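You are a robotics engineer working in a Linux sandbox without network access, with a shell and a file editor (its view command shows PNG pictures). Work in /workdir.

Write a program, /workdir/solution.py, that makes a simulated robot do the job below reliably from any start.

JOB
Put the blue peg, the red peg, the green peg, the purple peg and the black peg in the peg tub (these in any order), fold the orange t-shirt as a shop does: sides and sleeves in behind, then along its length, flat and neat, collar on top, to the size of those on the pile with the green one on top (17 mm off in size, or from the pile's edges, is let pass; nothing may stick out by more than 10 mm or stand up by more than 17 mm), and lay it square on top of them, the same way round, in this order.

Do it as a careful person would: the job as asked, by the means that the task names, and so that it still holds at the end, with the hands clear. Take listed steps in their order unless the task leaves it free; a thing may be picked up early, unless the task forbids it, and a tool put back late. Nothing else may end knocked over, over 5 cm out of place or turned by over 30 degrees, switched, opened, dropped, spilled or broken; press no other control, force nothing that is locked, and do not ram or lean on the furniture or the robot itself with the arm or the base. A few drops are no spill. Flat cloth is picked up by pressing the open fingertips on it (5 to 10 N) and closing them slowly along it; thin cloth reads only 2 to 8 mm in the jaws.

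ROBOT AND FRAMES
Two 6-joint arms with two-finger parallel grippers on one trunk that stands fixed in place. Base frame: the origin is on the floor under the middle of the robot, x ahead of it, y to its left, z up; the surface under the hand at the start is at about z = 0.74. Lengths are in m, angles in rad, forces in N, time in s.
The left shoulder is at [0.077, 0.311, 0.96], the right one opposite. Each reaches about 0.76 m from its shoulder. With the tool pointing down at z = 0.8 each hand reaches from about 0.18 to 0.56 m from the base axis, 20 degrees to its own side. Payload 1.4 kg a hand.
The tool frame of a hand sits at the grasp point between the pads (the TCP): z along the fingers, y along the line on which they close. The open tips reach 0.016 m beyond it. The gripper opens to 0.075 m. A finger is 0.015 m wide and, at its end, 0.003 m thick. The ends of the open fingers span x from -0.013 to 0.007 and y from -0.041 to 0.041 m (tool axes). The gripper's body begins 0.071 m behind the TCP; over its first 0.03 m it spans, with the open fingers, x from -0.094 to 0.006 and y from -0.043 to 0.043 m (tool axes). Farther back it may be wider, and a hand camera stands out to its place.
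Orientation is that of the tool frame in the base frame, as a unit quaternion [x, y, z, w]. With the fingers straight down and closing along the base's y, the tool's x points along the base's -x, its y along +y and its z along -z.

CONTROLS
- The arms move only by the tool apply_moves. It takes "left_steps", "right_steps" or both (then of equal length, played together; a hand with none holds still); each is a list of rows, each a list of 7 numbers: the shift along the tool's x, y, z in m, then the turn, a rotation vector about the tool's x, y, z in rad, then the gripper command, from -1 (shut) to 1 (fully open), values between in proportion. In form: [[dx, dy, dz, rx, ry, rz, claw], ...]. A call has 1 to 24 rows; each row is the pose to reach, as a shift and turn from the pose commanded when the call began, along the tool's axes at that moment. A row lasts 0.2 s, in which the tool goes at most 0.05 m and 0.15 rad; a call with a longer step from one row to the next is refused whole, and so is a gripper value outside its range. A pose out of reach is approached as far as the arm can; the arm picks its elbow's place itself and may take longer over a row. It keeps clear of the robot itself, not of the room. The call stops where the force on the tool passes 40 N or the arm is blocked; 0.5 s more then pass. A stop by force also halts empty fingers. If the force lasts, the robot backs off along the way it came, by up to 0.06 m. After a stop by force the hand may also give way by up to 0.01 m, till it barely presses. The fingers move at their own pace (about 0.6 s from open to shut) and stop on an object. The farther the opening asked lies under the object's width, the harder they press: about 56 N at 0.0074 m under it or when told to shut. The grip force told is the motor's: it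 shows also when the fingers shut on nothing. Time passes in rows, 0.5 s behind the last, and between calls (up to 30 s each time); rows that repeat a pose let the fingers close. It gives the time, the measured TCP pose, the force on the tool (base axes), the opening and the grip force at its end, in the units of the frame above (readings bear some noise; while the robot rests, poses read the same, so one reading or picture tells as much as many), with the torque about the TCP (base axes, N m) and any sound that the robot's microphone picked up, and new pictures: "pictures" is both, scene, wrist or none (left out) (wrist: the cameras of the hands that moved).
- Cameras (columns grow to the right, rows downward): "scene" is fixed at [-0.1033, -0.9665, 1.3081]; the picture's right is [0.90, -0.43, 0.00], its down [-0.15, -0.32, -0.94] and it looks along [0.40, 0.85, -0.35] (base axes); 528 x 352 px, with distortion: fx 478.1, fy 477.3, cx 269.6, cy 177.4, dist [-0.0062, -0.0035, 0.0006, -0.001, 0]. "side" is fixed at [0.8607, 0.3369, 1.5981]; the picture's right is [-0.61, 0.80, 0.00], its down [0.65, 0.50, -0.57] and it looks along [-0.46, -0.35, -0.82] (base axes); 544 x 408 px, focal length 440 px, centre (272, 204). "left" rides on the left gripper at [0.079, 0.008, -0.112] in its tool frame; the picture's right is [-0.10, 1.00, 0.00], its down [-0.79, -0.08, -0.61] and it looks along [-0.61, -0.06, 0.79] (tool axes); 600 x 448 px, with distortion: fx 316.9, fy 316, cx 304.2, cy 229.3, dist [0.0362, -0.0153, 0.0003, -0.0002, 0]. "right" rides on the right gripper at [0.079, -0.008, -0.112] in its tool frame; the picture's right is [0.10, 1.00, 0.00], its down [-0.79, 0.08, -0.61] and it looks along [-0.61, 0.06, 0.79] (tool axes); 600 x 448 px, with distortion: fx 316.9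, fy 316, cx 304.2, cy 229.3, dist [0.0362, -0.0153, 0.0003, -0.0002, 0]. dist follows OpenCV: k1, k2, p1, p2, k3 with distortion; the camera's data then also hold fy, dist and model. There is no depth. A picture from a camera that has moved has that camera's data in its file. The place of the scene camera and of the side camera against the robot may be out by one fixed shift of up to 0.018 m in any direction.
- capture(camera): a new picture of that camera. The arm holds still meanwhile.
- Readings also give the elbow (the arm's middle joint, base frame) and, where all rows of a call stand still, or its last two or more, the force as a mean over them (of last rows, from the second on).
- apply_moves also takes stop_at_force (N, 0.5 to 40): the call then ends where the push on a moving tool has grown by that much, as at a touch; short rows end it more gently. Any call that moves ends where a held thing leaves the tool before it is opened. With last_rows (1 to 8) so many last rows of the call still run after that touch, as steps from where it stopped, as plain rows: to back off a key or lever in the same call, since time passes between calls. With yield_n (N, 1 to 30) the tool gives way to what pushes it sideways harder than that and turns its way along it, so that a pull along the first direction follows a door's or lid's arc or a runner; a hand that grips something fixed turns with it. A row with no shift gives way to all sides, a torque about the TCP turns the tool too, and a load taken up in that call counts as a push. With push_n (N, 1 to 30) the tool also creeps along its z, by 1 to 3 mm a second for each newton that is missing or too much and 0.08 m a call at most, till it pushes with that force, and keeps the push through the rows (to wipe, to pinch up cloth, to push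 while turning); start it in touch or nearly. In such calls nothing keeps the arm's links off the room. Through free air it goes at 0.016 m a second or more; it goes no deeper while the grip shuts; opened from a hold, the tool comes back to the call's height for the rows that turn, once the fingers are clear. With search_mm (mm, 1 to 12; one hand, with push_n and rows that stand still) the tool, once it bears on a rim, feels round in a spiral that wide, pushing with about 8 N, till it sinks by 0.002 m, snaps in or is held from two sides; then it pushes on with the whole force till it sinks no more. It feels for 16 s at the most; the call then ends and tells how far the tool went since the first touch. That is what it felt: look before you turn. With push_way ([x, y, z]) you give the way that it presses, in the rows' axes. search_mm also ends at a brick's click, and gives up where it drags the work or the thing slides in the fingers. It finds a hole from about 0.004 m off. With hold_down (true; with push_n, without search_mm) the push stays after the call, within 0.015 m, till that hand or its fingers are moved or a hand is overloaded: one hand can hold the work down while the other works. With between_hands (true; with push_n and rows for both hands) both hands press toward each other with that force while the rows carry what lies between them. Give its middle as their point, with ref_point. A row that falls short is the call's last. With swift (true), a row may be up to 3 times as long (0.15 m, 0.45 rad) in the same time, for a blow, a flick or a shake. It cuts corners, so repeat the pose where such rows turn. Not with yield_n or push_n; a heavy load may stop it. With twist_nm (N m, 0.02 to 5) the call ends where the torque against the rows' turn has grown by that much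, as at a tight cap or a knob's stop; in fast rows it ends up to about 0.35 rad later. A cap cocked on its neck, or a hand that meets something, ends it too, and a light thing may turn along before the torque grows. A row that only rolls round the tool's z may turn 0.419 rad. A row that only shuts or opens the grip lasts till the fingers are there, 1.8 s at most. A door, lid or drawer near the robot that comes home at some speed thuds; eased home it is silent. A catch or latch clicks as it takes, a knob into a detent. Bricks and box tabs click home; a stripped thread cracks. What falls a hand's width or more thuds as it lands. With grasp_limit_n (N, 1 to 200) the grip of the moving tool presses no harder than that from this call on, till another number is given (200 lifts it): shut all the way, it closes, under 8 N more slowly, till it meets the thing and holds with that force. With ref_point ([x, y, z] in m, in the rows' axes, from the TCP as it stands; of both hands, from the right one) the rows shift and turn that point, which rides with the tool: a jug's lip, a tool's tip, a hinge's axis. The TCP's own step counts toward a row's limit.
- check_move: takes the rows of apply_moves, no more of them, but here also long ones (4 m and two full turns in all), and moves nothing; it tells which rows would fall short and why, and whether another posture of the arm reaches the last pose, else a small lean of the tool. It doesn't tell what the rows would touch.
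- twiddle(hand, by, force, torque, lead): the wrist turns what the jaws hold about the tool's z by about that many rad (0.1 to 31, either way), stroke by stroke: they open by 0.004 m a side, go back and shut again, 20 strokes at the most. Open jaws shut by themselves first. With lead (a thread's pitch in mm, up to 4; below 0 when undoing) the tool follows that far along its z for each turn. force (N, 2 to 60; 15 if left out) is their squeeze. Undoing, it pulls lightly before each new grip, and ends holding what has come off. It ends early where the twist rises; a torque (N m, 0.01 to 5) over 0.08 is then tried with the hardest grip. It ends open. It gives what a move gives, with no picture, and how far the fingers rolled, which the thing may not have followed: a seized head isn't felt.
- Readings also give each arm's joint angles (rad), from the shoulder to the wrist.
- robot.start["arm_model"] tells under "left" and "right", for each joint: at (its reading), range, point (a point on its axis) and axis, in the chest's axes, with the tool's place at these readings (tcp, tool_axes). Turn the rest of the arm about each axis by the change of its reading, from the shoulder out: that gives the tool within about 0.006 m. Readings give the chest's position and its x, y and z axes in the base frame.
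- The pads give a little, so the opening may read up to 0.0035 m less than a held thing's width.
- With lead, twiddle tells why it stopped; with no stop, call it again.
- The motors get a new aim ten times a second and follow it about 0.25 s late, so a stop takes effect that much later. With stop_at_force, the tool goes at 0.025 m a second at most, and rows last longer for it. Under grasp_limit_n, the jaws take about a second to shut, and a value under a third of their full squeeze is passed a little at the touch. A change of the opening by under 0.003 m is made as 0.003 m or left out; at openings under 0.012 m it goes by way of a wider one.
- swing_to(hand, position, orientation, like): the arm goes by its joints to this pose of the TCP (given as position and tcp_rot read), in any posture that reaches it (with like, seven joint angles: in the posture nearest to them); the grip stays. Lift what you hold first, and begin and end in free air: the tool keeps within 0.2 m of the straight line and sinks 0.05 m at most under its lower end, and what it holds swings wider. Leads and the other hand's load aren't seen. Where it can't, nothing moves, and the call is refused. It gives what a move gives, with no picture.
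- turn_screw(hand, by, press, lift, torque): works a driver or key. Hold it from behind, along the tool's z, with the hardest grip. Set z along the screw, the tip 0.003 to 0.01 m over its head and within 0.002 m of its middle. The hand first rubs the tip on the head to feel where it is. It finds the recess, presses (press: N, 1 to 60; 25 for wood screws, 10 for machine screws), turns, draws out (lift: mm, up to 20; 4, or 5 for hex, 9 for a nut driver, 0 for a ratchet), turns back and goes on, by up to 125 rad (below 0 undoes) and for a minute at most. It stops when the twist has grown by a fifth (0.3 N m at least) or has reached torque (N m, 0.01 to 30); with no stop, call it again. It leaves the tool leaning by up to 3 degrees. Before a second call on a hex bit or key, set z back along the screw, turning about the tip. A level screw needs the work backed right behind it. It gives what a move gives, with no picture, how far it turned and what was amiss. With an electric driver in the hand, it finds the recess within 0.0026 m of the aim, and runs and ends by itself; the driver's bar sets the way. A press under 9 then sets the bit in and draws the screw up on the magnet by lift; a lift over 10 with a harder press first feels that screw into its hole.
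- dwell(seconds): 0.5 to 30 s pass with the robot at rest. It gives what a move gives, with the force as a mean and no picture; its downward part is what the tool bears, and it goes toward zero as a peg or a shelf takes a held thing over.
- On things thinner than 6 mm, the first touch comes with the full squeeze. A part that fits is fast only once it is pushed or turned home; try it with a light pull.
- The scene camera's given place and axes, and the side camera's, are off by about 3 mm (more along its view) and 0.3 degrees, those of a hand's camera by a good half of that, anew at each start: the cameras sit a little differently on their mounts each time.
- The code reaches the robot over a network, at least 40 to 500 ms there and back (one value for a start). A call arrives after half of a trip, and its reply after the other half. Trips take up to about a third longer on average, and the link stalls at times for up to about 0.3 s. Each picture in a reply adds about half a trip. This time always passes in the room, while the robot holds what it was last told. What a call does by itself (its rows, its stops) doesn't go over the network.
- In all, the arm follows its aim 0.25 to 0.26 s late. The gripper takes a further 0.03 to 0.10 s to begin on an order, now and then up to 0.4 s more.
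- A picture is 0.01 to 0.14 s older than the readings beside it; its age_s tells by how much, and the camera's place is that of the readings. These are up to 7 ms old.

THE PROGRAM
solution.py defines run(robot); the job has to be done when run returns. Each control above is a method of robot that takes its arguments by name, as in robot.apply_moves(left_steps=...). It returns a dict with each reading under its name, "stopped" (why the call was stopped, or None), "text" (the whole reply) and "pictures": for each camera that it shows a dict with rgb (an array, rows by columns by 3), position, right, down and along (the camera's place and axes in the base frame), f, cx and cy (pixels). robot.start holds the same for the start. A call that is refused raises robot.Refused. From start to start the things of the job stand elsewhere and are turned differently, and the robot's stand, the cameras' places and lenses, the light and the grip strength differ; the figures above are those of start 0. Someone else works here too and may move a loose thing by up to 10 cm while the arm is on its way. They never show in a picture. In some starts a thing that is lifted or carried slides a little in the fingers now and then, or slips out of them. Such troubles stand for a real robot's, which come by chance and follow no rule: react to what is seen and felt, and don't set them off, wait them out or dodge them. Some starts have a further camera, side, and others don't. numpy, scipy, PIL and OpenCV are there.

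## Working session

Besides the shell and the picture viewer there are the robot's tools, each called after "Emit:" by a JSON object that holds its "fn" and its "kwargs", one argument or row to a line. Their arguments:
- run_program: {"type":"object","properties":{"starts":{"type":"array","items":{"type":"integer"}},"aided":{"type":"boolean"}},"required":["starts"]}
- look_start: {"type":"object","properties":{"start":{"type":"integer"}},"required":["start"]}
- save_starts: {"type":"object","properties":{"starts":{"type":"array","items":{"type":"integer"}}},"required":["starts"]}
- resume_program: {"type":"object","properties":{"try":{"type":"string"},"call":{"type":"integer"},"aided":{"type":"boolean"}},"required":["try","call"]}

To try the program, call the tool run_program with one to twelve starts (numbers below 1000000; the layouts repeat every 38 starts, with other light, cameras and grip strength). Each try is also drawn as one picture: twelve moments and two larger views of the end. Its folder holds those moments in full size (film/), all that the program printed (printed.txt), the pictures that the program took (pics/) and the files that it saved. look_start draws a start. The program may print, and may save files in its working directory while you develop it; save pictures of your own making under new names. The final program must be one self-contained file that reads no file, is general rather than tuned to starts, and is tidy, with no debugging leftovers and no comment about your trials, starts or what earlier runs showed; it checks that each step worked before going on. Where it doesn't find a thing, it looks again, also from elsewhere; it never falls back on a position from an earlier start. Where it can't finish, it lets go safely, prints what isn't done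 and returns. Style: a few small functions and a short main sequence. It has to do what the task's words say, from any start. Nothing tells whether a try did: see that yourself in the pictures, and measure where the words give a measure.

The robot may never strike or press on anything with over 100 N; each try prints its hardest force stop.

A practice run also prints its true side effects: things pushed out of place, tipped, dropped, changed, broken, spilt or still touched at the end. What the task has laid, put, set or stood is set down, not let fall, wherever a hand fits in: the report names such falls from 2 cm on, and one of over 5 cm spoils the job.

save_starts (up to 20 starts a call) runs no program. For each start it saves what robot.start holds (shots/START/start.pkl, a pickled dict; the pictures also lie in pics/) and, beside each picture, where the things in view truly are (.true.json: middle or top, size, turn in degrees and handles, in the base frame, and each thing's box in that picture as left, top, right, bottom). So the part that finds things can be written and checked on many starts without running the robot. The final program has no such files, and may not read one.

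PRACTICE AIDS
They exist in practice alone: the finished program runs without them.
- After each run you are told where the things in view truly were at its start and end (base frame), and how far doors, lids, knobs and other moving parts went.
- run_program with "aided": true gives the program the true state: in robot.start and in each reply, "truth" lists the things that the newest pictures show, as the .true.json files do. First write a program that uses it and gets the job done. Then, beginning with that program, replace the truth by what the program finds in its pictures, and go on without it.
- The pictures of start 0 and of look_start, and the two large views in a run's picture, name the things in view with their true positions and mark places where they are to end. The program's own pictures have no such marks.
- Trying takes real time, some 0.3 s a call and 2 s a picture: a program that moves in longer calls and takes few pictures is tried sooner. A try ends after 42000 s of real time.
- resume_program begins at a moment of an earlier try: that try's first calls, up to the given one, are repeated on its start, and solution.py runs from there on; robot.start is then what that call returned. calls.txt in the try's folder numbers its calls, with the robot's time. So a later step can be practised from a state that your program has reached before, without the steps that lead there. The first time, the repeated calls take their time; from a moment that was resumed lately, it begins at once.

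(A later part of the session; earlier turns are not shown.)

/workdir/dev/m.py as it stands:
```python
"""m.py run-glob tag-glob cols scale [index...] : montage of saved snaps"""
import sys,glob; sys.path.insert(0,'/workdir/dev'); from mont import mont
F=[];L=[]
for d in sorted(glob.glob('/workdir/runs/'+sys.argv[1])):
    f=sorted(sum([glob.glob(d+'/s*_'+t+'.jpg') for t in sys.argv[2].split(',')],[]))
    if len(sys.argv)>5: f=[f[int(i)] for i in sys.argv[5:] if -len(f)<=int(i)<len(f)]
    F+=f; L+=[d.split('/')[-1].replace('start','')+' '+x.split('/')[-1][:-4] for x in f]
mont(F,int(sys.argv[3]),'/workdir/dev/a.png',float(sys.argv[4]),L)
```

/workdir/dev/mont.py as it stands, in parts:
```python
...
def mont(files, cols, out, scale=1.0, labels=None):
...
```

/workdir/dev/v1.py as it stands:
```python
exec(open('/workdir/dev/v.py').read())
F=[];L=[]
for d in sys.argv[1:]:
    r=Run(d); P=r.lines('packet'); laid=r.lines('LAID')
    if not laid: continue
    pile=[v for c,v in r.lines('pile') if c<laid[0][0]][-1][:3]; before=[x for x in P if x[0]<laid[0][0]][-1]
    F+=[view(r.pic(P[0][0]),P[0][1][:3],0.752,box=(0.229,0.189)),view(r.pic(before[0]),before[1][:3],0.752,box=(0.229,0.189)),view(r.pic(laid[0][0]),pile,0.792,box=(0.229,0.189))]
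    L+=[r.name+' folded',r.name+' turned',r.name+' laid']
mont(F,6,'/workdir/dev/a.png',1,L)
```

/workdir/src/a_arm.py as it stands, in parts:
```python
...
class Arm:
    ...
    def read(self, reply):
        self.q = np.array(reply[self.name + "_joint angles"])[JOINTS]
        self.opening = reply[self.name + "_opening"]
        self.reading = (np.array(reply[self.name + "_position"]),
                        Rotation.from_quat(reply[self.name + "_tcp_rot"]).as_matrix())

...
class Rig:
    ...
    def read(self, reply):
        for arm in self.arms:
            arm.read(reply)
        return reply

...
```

View /workdir/dev/a.png

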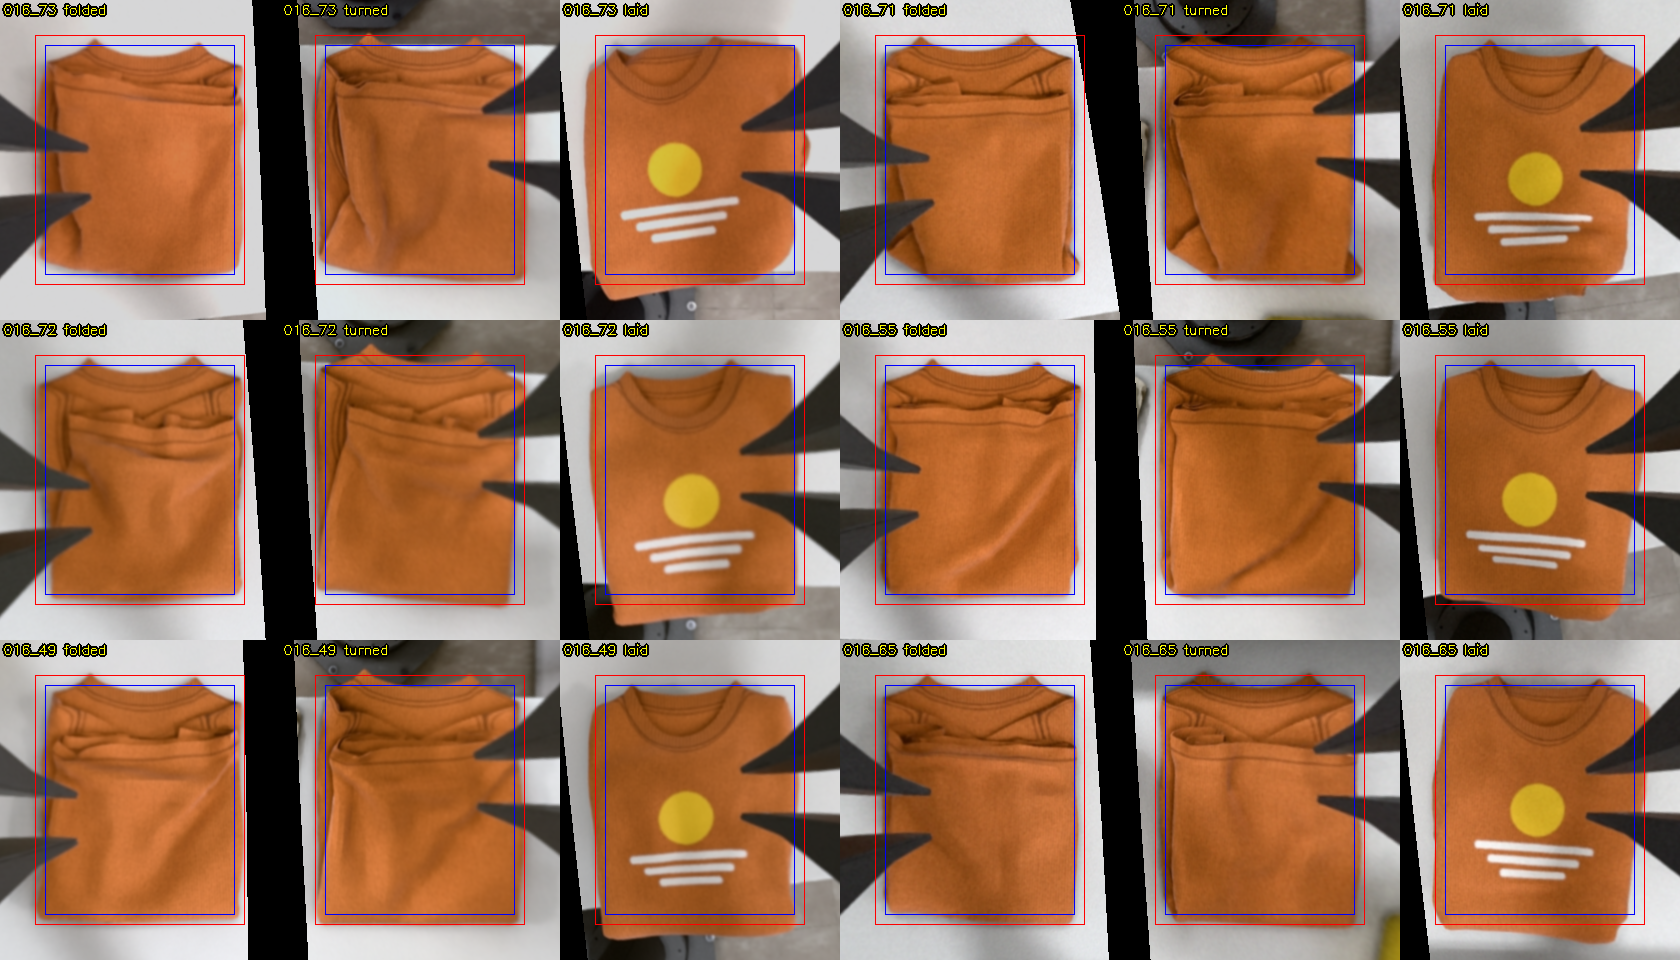

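```bash
cd /workdir; python3 dev/v1.py 016_start39 016_start38 016_start62 016_start48 016_start63; cp dev/a.png dev/b.png; python3 dev/m.py 016_start59 shirt 6 0.5; for n in 59 39; do echo == $n; sed -n '/pegs done/,/saved strip/p' runs/016_start$n/dev.txt | grep -v "File\|~~\|^    " | cut -c1-170; done
```

```text
== 59
[249.5| 825] pegs done #131
[254.8| 842] #135 pile [ 0.4155 -0.5713 -0.1405] TRUE [0.414, -0.571] -100.0
[263.1| 869] #139 shirt [ 0.2034 -0.1284  0.0374] [-0.0019  0.0009  0.0016] top 0.748
[271.9| 897] #142 slide [ 0.09 -0.12  0.  ] edge 0.1884 room 0.0461 0.0474 far -0.0027 -0.0025
[279.0| 936] #146 touch err [-3.3 -0.9 -4.7] tilt 0 Fz 6.7 open 0.0749 grip 0.1
[282.4|1130] #147 lag err [-6.2  2.  -3.8] tilt 9 Fz 2.4 open 0.0749 grip 0.1
[283.4|1188] #148 dragged [ 0.0015 -0.0003  0.0042] err [-7.7  2.4 -4.1] tilt 8 Fz 3.0 open 0.0749 grip 0.0
[296.2|1266] #154 shirt [ 0.2875 -0.242   0.0311] [-0.0059  0.0065 -0.0062] top 0.748
[300.7|1280] #156 corner -1 [0.    0.166] line 0.089 off [0.006  0.0007]
[304.6|1317] #159 touch err [-5.5  2.3 -1.9] tilt 4 Fz 10.3 open 0.0337 grip 0.2
[306.6|1422] #160 shut err [-2.9  2.2 -0.3] tilt 4 Fz 5.9 open 0.0033 grip 10.3
[308.7|1504] #161 laid err [-7.8  2.2 -4.3] tilt 15 Fz 2.0 open 0.0033 grip 9.8
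[314.4|1576] #164 corner -1 [0.3444 0.2615] line 0.097 off [-0.0196  0.0077]
[319.4|1604] #169 touch err [-3.4  0.7 -3.8] tilt 15 Fz 8.2 open 0.034 grip 0.6
[321.5|1711] #170 shut err [-1.5 -4.9 -1.6] tilt 15 Fz 5.5 open 0.002 grip 56.6
[325.6|1981] #171 laid err [-2.9  3.4 -4.1] tilt 24 Fz 1.2 open 0.002 grip 57.3
[339.9|2086] #177 shirt [ 0.2831 -0.242   0.0124] [-0.0044  0.     -0.0188] top 0.769
[339.9|2086] #177 slide [0. 0. 0.] edge 0.1884 room 0.1194 0.1194 far -0.0066 -0.0066
[339.9|2086] #177 right edge off [-0.012  -0.0152]
[344.1|2098] #179 corner 1 [0.    0.166] line 0.0968 off [ 0.0006 -0.0031]
[347.5|2127] #182 touch err [-0.9 -2.4 -1.5] tilt 4 Fz 7.8 open 0.034 grip 0.1
[349.5|2201] #183 shut err [-0.3  5.1 -0.2] tilt 3 Fz 6.2 open 0.0036 grip 10.9
[351.1|2264] #184 laid err [-4.  -3.7 -4.5] tilt 13 Fz 2.3 open 0.0036 grip 10.4
[356.8|2342] #187 corner 1 [0.3444 0.2615] line 0.1069 off [-0.0045  0.0158]
[362.6|2382] #192 touch err [-4.7 -2.1 -2.3] tilt 29 Fz 12.0 open 0.034 grip 0.0
[364.6|2446] #193 shut err [-3.9  9.3  0.8] tilt 31 Fz 5.7 open 0.0017 grip 57.1
[368.7|2594] #194 laid err [ 0.1  0.6 -5.7] tilt 21 Fz 0.5 open 0.0013 grip 57.1
[382.7|2692] #200 shirt [ 0.2716 -0.2455  0.0483] [-0.0115 -0.0035  0.0359] top 0.776
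[386.4|2703] #202 corner 1 [0.3007 0.1065] line 0.1057 off [ 0.0524 -0.0445]
[392.0|2864] #207 touch err [-3.6 -1.2 -3.2] tilt 10 Fz 5.8 open 0.0347 grip 0.1
[394.0|2951] #208 shut err [-3.3  2.9 -0.9] tilt 11 Fz 4.1 open 0.003 grip 57.6
[395.4|3012] #209 laid err [ 4.4 -5.6  7. ] tilt 15 Fz -0.6 open 0.003 grip 56.8
[405.6|3093] #214 shirt [ 0.2773 -0.2424  0.0452] [ 0.0057  0.0031 -0.0031] top 0.774
[409.4|3103] #216 corner 1 [0.2901 0.1107] line 0.1053 off [ 0.0578 -0.038 ]
[414.8|3184] #221 touch err [-4.2 -1.5 -3.9] tilt 10 Fz 7.2 open 0.0343 grip 0.1
[416.9|3256] #222 shut err [-3.7  4.1 -1.2] tilt 11 Fz 5.8 open 0.0046 grip 9.9
[418.5|3318] #223 laid err [-1.1 -3.6 -1.8] tilt 15 Fz 0.8 open 0.004 grip 7.0
[428.8|3407] #228 shirt [ 0.2771 -0.2408  0.0499] [-0.0002  0.0016  0.0047] top 0.773
[432.5|3417] #230 corner 1 [0.3006 0.1072] line 0.1057 off [ 0.0589 -0.0363]
[438.2|3533] #235 touch err [-4.  -2.7 -4. ] tilt 10 Fz 6.5 open 0.0337 grip 0.0
[440.2|3598] #236 shut err [-2.5  2.8 -1.1] tilt 11 Fz 3.5 open 0.0043 grip 7.0
[441.6|3639] #237 laid err [ 2.8 -6.   4.1] tilt 14 Fz 1.2 open 0.0043 grip 6.3
[451.8|3706] #242 shirt [ 0.2789 -0.2376  0.053 ] [0.0018 0.0032 0.0031] top 0.773
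[455.5|3716] #244 corner 1 [0.2972 0.1077] line 0.1055 off [ 0.065  -0.0218]
[461.0|3755] #249 touch err [-3.3 -1.4 -4.1] tilt 10 Fz 5.7 open 0.034 grip 0.1
[463.0|3824] #250 shut err [-1.1  4.2  0. ] tilt 11 Fz 3.8 open 0.0033 grip 57.0
[464.4|3872] #251 laid err [ 2.8 -6.   0.7] tilt 14 Fz -0.6 open 0.0033 grip 57.2
[474.9|3955] #256 shirt [ 0.2831 -0.2309  0.0405] [ 0.0042  0.0067 -0.0125] top 0.772
[478.6|3964] #258 corner 1 [0.3738 0.1296] line 0.1069 off [ 0.0669 -0.0116]
[484.4|4034] #263 touch err [-2.  -3.1 -2.6] tilt 30 Fz 10.8 open 0.034 grip 0.1
[487.0|4124] #264 shut err [-0.3  4.9  0.2] tilt 31 Fz 5.9 open 0.003 grip 56.9
[488.6|4177] #265 laid err [ 3.6 -3.8  1. ] tilt 29 Fz -0.3 open 0.003 grip 56.4
[502.9|4265] #271 shirt [ 0.2819 -0.2307  0.0389] [-0.0012  0.0003 -0.0016] top 0.773
[506.9|4276] #273 corner 1 [0.2832 0.1062] line 0.1051 off [ 0.0493 -0.0478]
[512.6|4342] #278 touch err [-8.4 -3.4 -4.3] tilt 9 Fz 10.1 open 0.034 grip 0.0
[514.6|4394] #279 shut err [-6.7  0.7 -0.9] tilt 10 Fz 6.7 open 0.004 grip 17.7
[516.0|4435] #280 laid err [-4.7 -9.8 -5.1] tilt 14 Fz 0.7 open 0.004 grip 17.0
[528.6|4522] #286 shirt [ 0.2741 -0.2394  0.0827] [-0.0078 -0.0088  0.0438] top 0.772
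[528.6|4522] [] Traceback (most recent call last):
<run_path>.Failed: a side of the shirt would not stay folded in

== 39
[220.5| 711] pegs done #121
[225.9| 727] #125 pile [ 0.4191 -0.5876 -0.4625] TRUE [0.418, -0.587] -118.0
[237.6| 760] #130 shirt [ 0.231  -0.1533  0.0297] [-0.0031  0.0011  0.0031] top 0.749
[246.3| 782] #133 slide [ 0.02 -0.03  0.  ] edge 0.216 room 0.1031 0.1038 far 0.0014 -0.0016
[255.0| 824] #139 touch err [-6.3  0.1 -2.5] tilt 1 Fz 6.9 open 0.0745 grip 0.1
[256.6| 905] #140 lag err [-18.8  15.6  -3. ] tilt 0 Fz 8.0 open 0.0745 grip 0.1
[258.2| 993] #141 dragged [0.001  0.0132 0.0171] err [-19.7   2.4 -17. ] tilt 3 Fz 0.9 open 0.0745 grip 0.1
[270.3|1101] #147 shirt [ 0.26   -0.1954  0.0359] [ 0.009  -0.0121  0.0063] top 0.763
[273.9|1111] #149 corner -1 [0.    0.166] line 0.089 off [ 0.0079 -0.0075]
[278.2|1149] #153 touch err [-0.9  2.2  1.7] tilt 4 Fz 15.5 open 0.0346 grip 0.1
[280.2|1244] #154 shut err [-0.4 -0.7  2.4] tilt 5 Fz 9.7 open 0.0038 grip 11.1
[282.2|1345] #155 laid err [-3.6  1.9 -3.9] tilt 14 Fz 2.5 open 0.003 grip 8.7
[287.8|1456] #158 corner -1 [0.3444 0.2615] line 0.097 off [-0.0682  0.0125]
[293.4|1490] #163 touch err [-8.5  1.9 -3.5] tilt 5 Fz 7.0 open 0.0342 grip 0.0
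[295.4|1571] #164 shut err [-7.5 -6.1 -2.4] tilt 4 Fz 5.3 open 0.0027 grip 7.1
[299.6|1786] #165 laid err [-8.7 -1.7 -2.8] tilt 27 Fz 1.3 open 0.0027 grip 6.4
[315.0|1917] #171 shirt [ 0.2671 -0.2059  0.0766] [ 0.0071 -0.0105  0.0406] top 0.782
[315.0|1917] #171 slide [0. 0. 0.] edge 0.216 room 0.1451 0.1451 far -0.0036 -0.0036
[315.0|1917] #171 right edge off [-0.0329 -0.0073]
[319.0|1930] #173 corner 1 [0.    0.166] line 0.104 off [-0.0004 -0.0055]
[323.9|1967] #178 touch err [-1.  -1.8  3.7] tilt 4 Fz 11.6 open 0.0334 grip 0.0
[325.9|2052] #179 shut err [-0.5  9.6  4.3] tilt 2 Fz 6.7 open 0.0027 grip 12.8
[327.3|2109] #180 laid err [-8.  -7.7 -2. ] tilt 13 Fz 4.2 open 0.0027 grip 11.9
[332.9|2194] #183 corner 1 [0.3444 0.2615] line 0.1017 off [ 0.0038 -0.0029]
[337.9|2238] #188 touch err [-3.  -0.9  4.8] tilt 40 Fz 12.0 open 0.0334 grip 0.0
[339.9|2316] #189 shut err [ 1.6 12.1  5.3] tilt 42 Fz 7.6 open 0.0027 grip 12.7
[343.9|2444] #190 laid err [-10.7  -3.1  -9.7] tilt 23 Fz 2.4 open 0.0027 grip 11.6
[357.8|2532] #196 shirt [ 0.265  -0.2361  0.1859] [-0.0021 -0.0302  0.1094] top 0.775
[361.4|2543] #198 corner 1 [0.    0.166] line 0.104 off [ 0.0022 -0.0062]
[366.5|2705] #203 touch err [-0.8 -1.4  4.1] tilt 4 Fz 12.1 open 0.0338 grip 0.0
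[368.5|2796] #204 shut err [0.5 1.4 5.5] tilt 4 Fz 7.6 open 0.0046 grip 12.7
[369.9|2859] #205 laid err [-2.5 -5.4 -0.7] tilt 13 Fz 3.5 open 0.0046 grip 11.5
[383.5|2975] #211 shirt [ 0.2625 -0.2494  0.2234] [-0.0025 -0.0132  0.0375] top 0.778
[383.5|2975] saved strip call 211
```

View /workdir/dev/b.png

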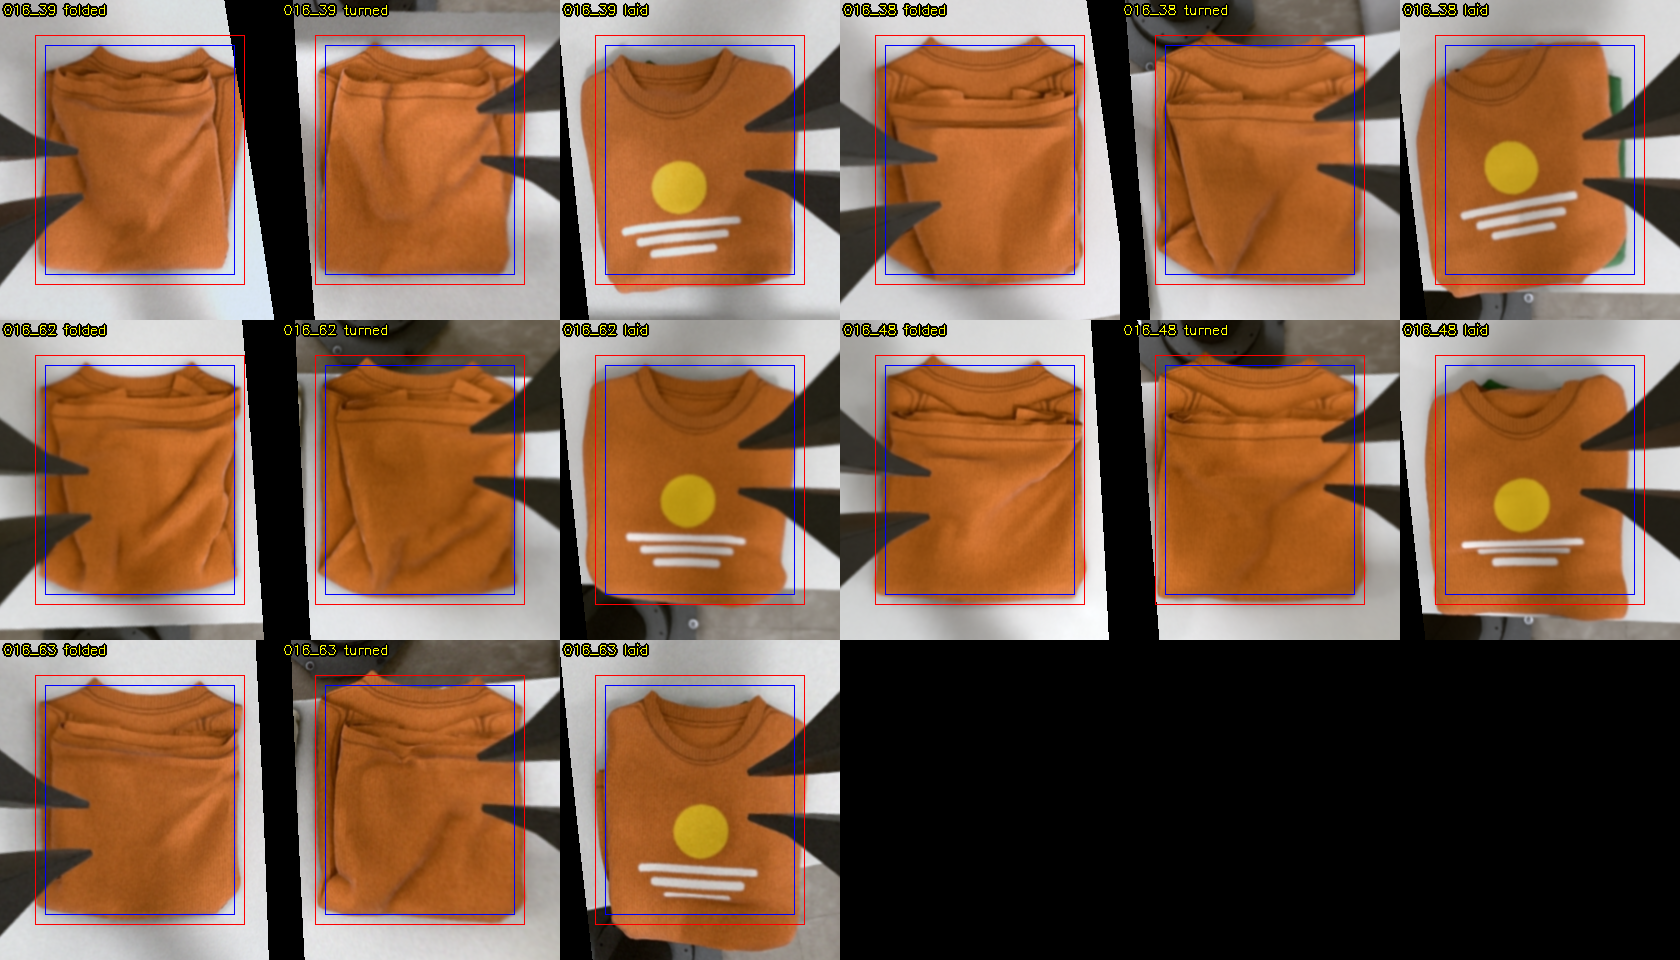

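View /workdir/dev/a.png

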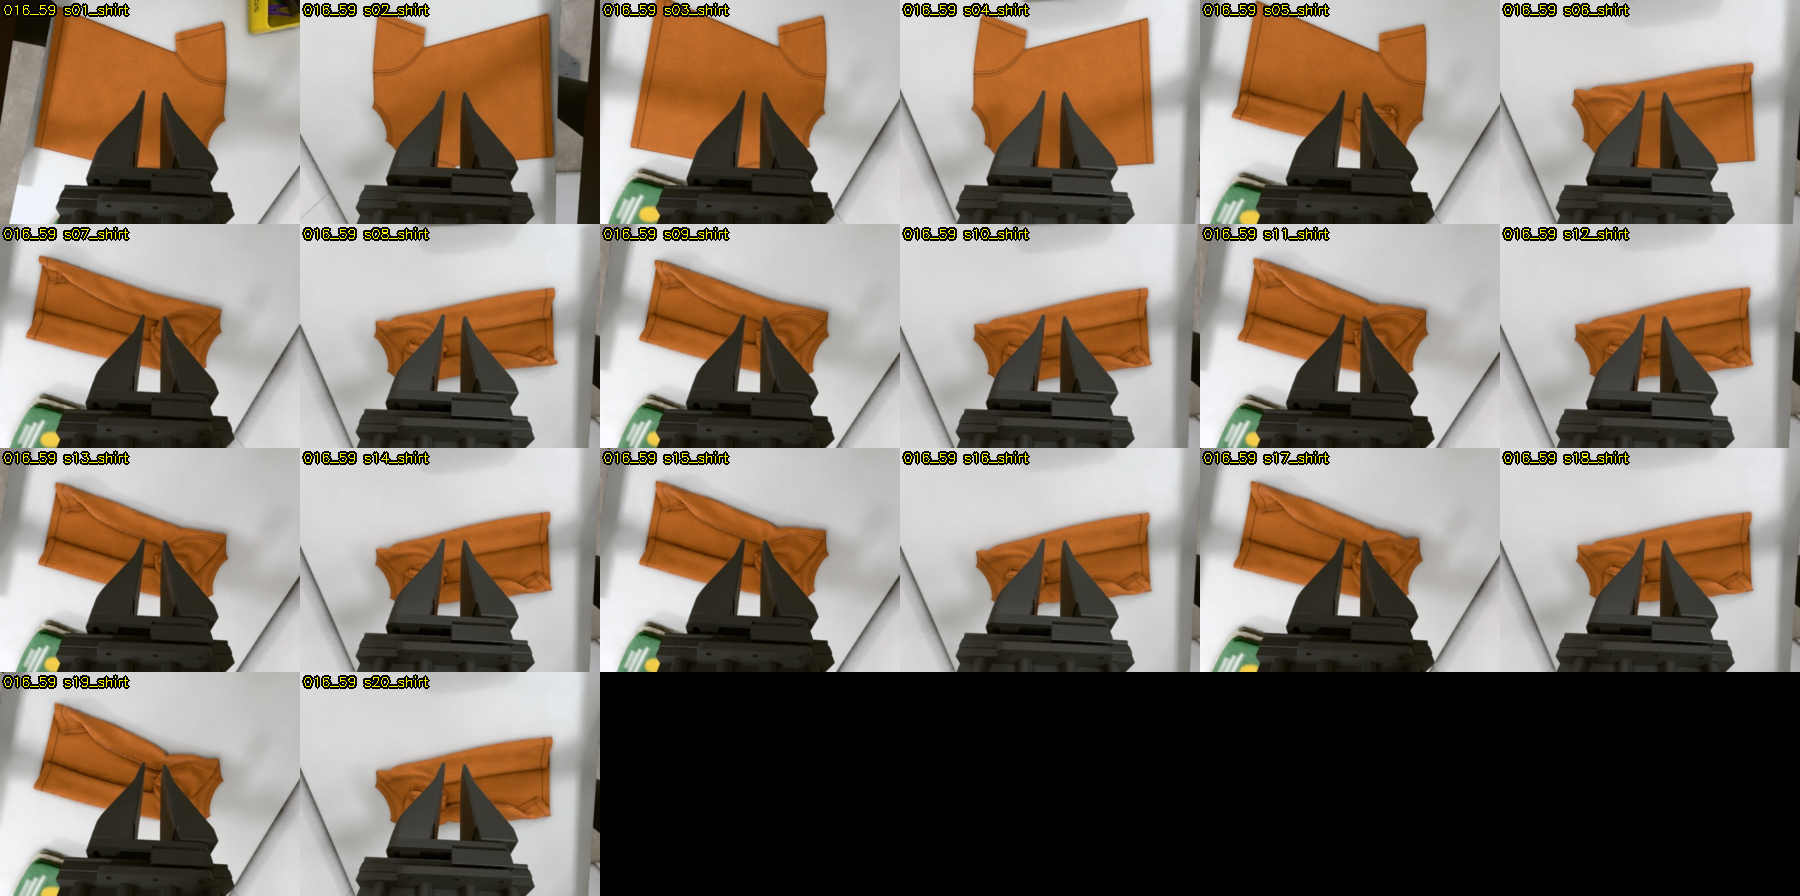

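```bash
cd /workdir; cat > dev/v2.py <<'E'
exec(open('/workdir/dev/v.py').read())
F=[];L=[]
for d in sys.argv[2:]:
    d=glob.glob('/workdir/runs/'+d)[-1]; f=sorted(glob.glob(d+'/s*.jpg'))
    idx=[i for i,x in enumerate(f) if 'touch' in x]
    k=idx[0] if sys.argv[1]=='hem' else [i for i in idx if i>[j for j,x in enumerate(f) if 'packet' in x][0]][0]
    sel=[f[k+j] for j in ((1,0,3,2,5,4,7,6,10,9) if sys.argv[1]=='hem' else (1,0,3,2,5,4,7,6,9,8))]
    F+=sel; L+=[d[-2:]+' '+x.split('/')[-1][:-4]+(' L','  R')[j%2] for j,x in enumerate(sel)]
mont(F,4,'/workdir/dev/a.png',0.72,L)
E
python3 dev/v2.py hem 016_start49 016_start71
```

```text
(no output)
```

View /workdir/dev/a.png

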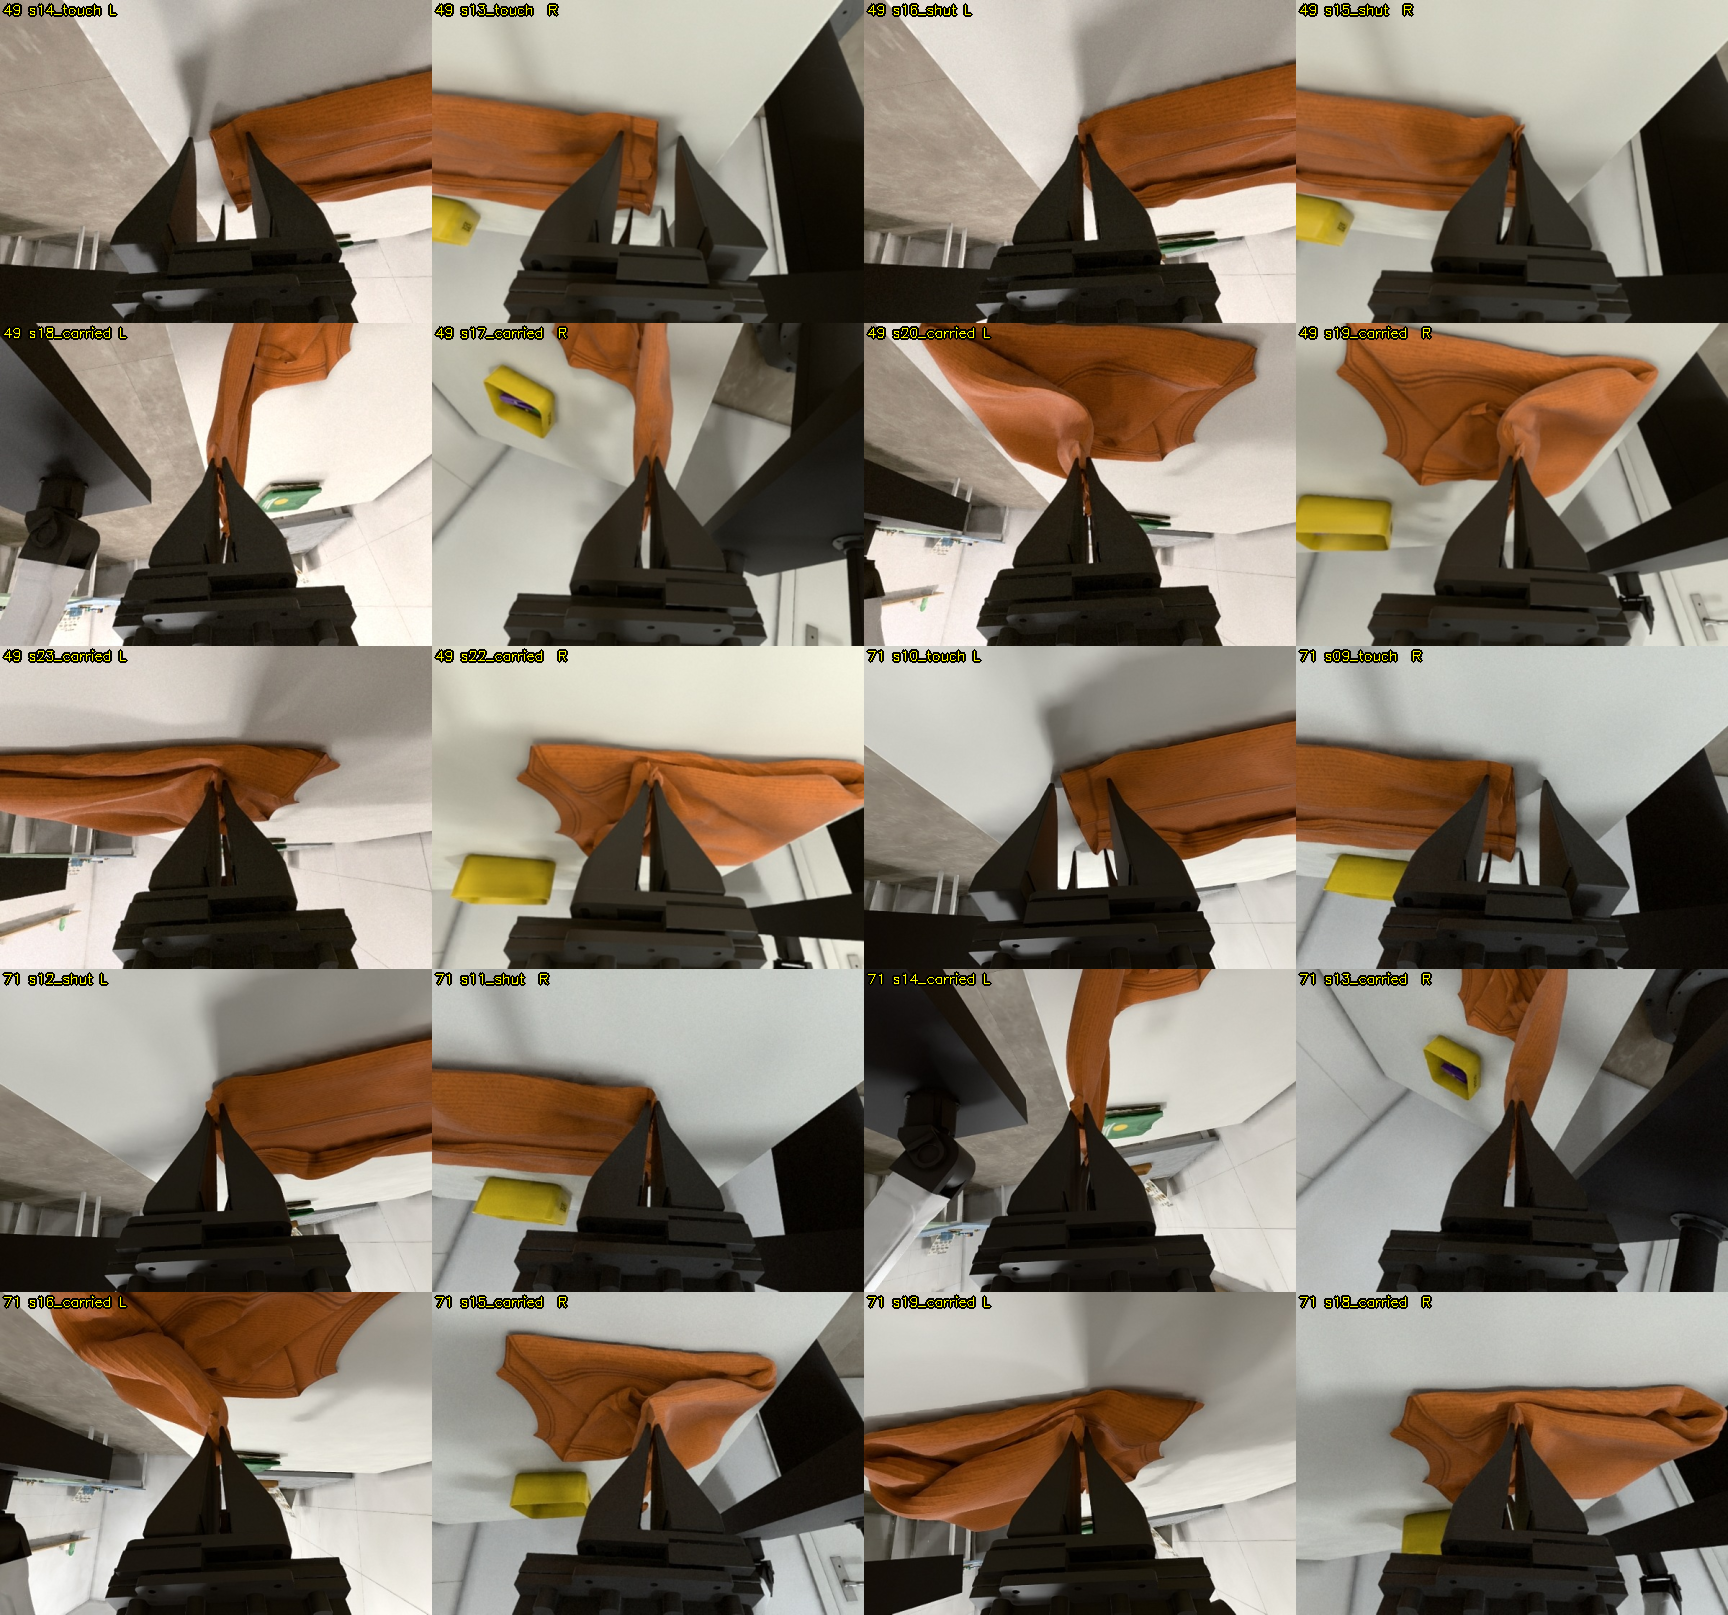

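```bash
cd /workdir; python3 dev/v2.py lay 016_start49 016_start72
```

```text
(no output)
```

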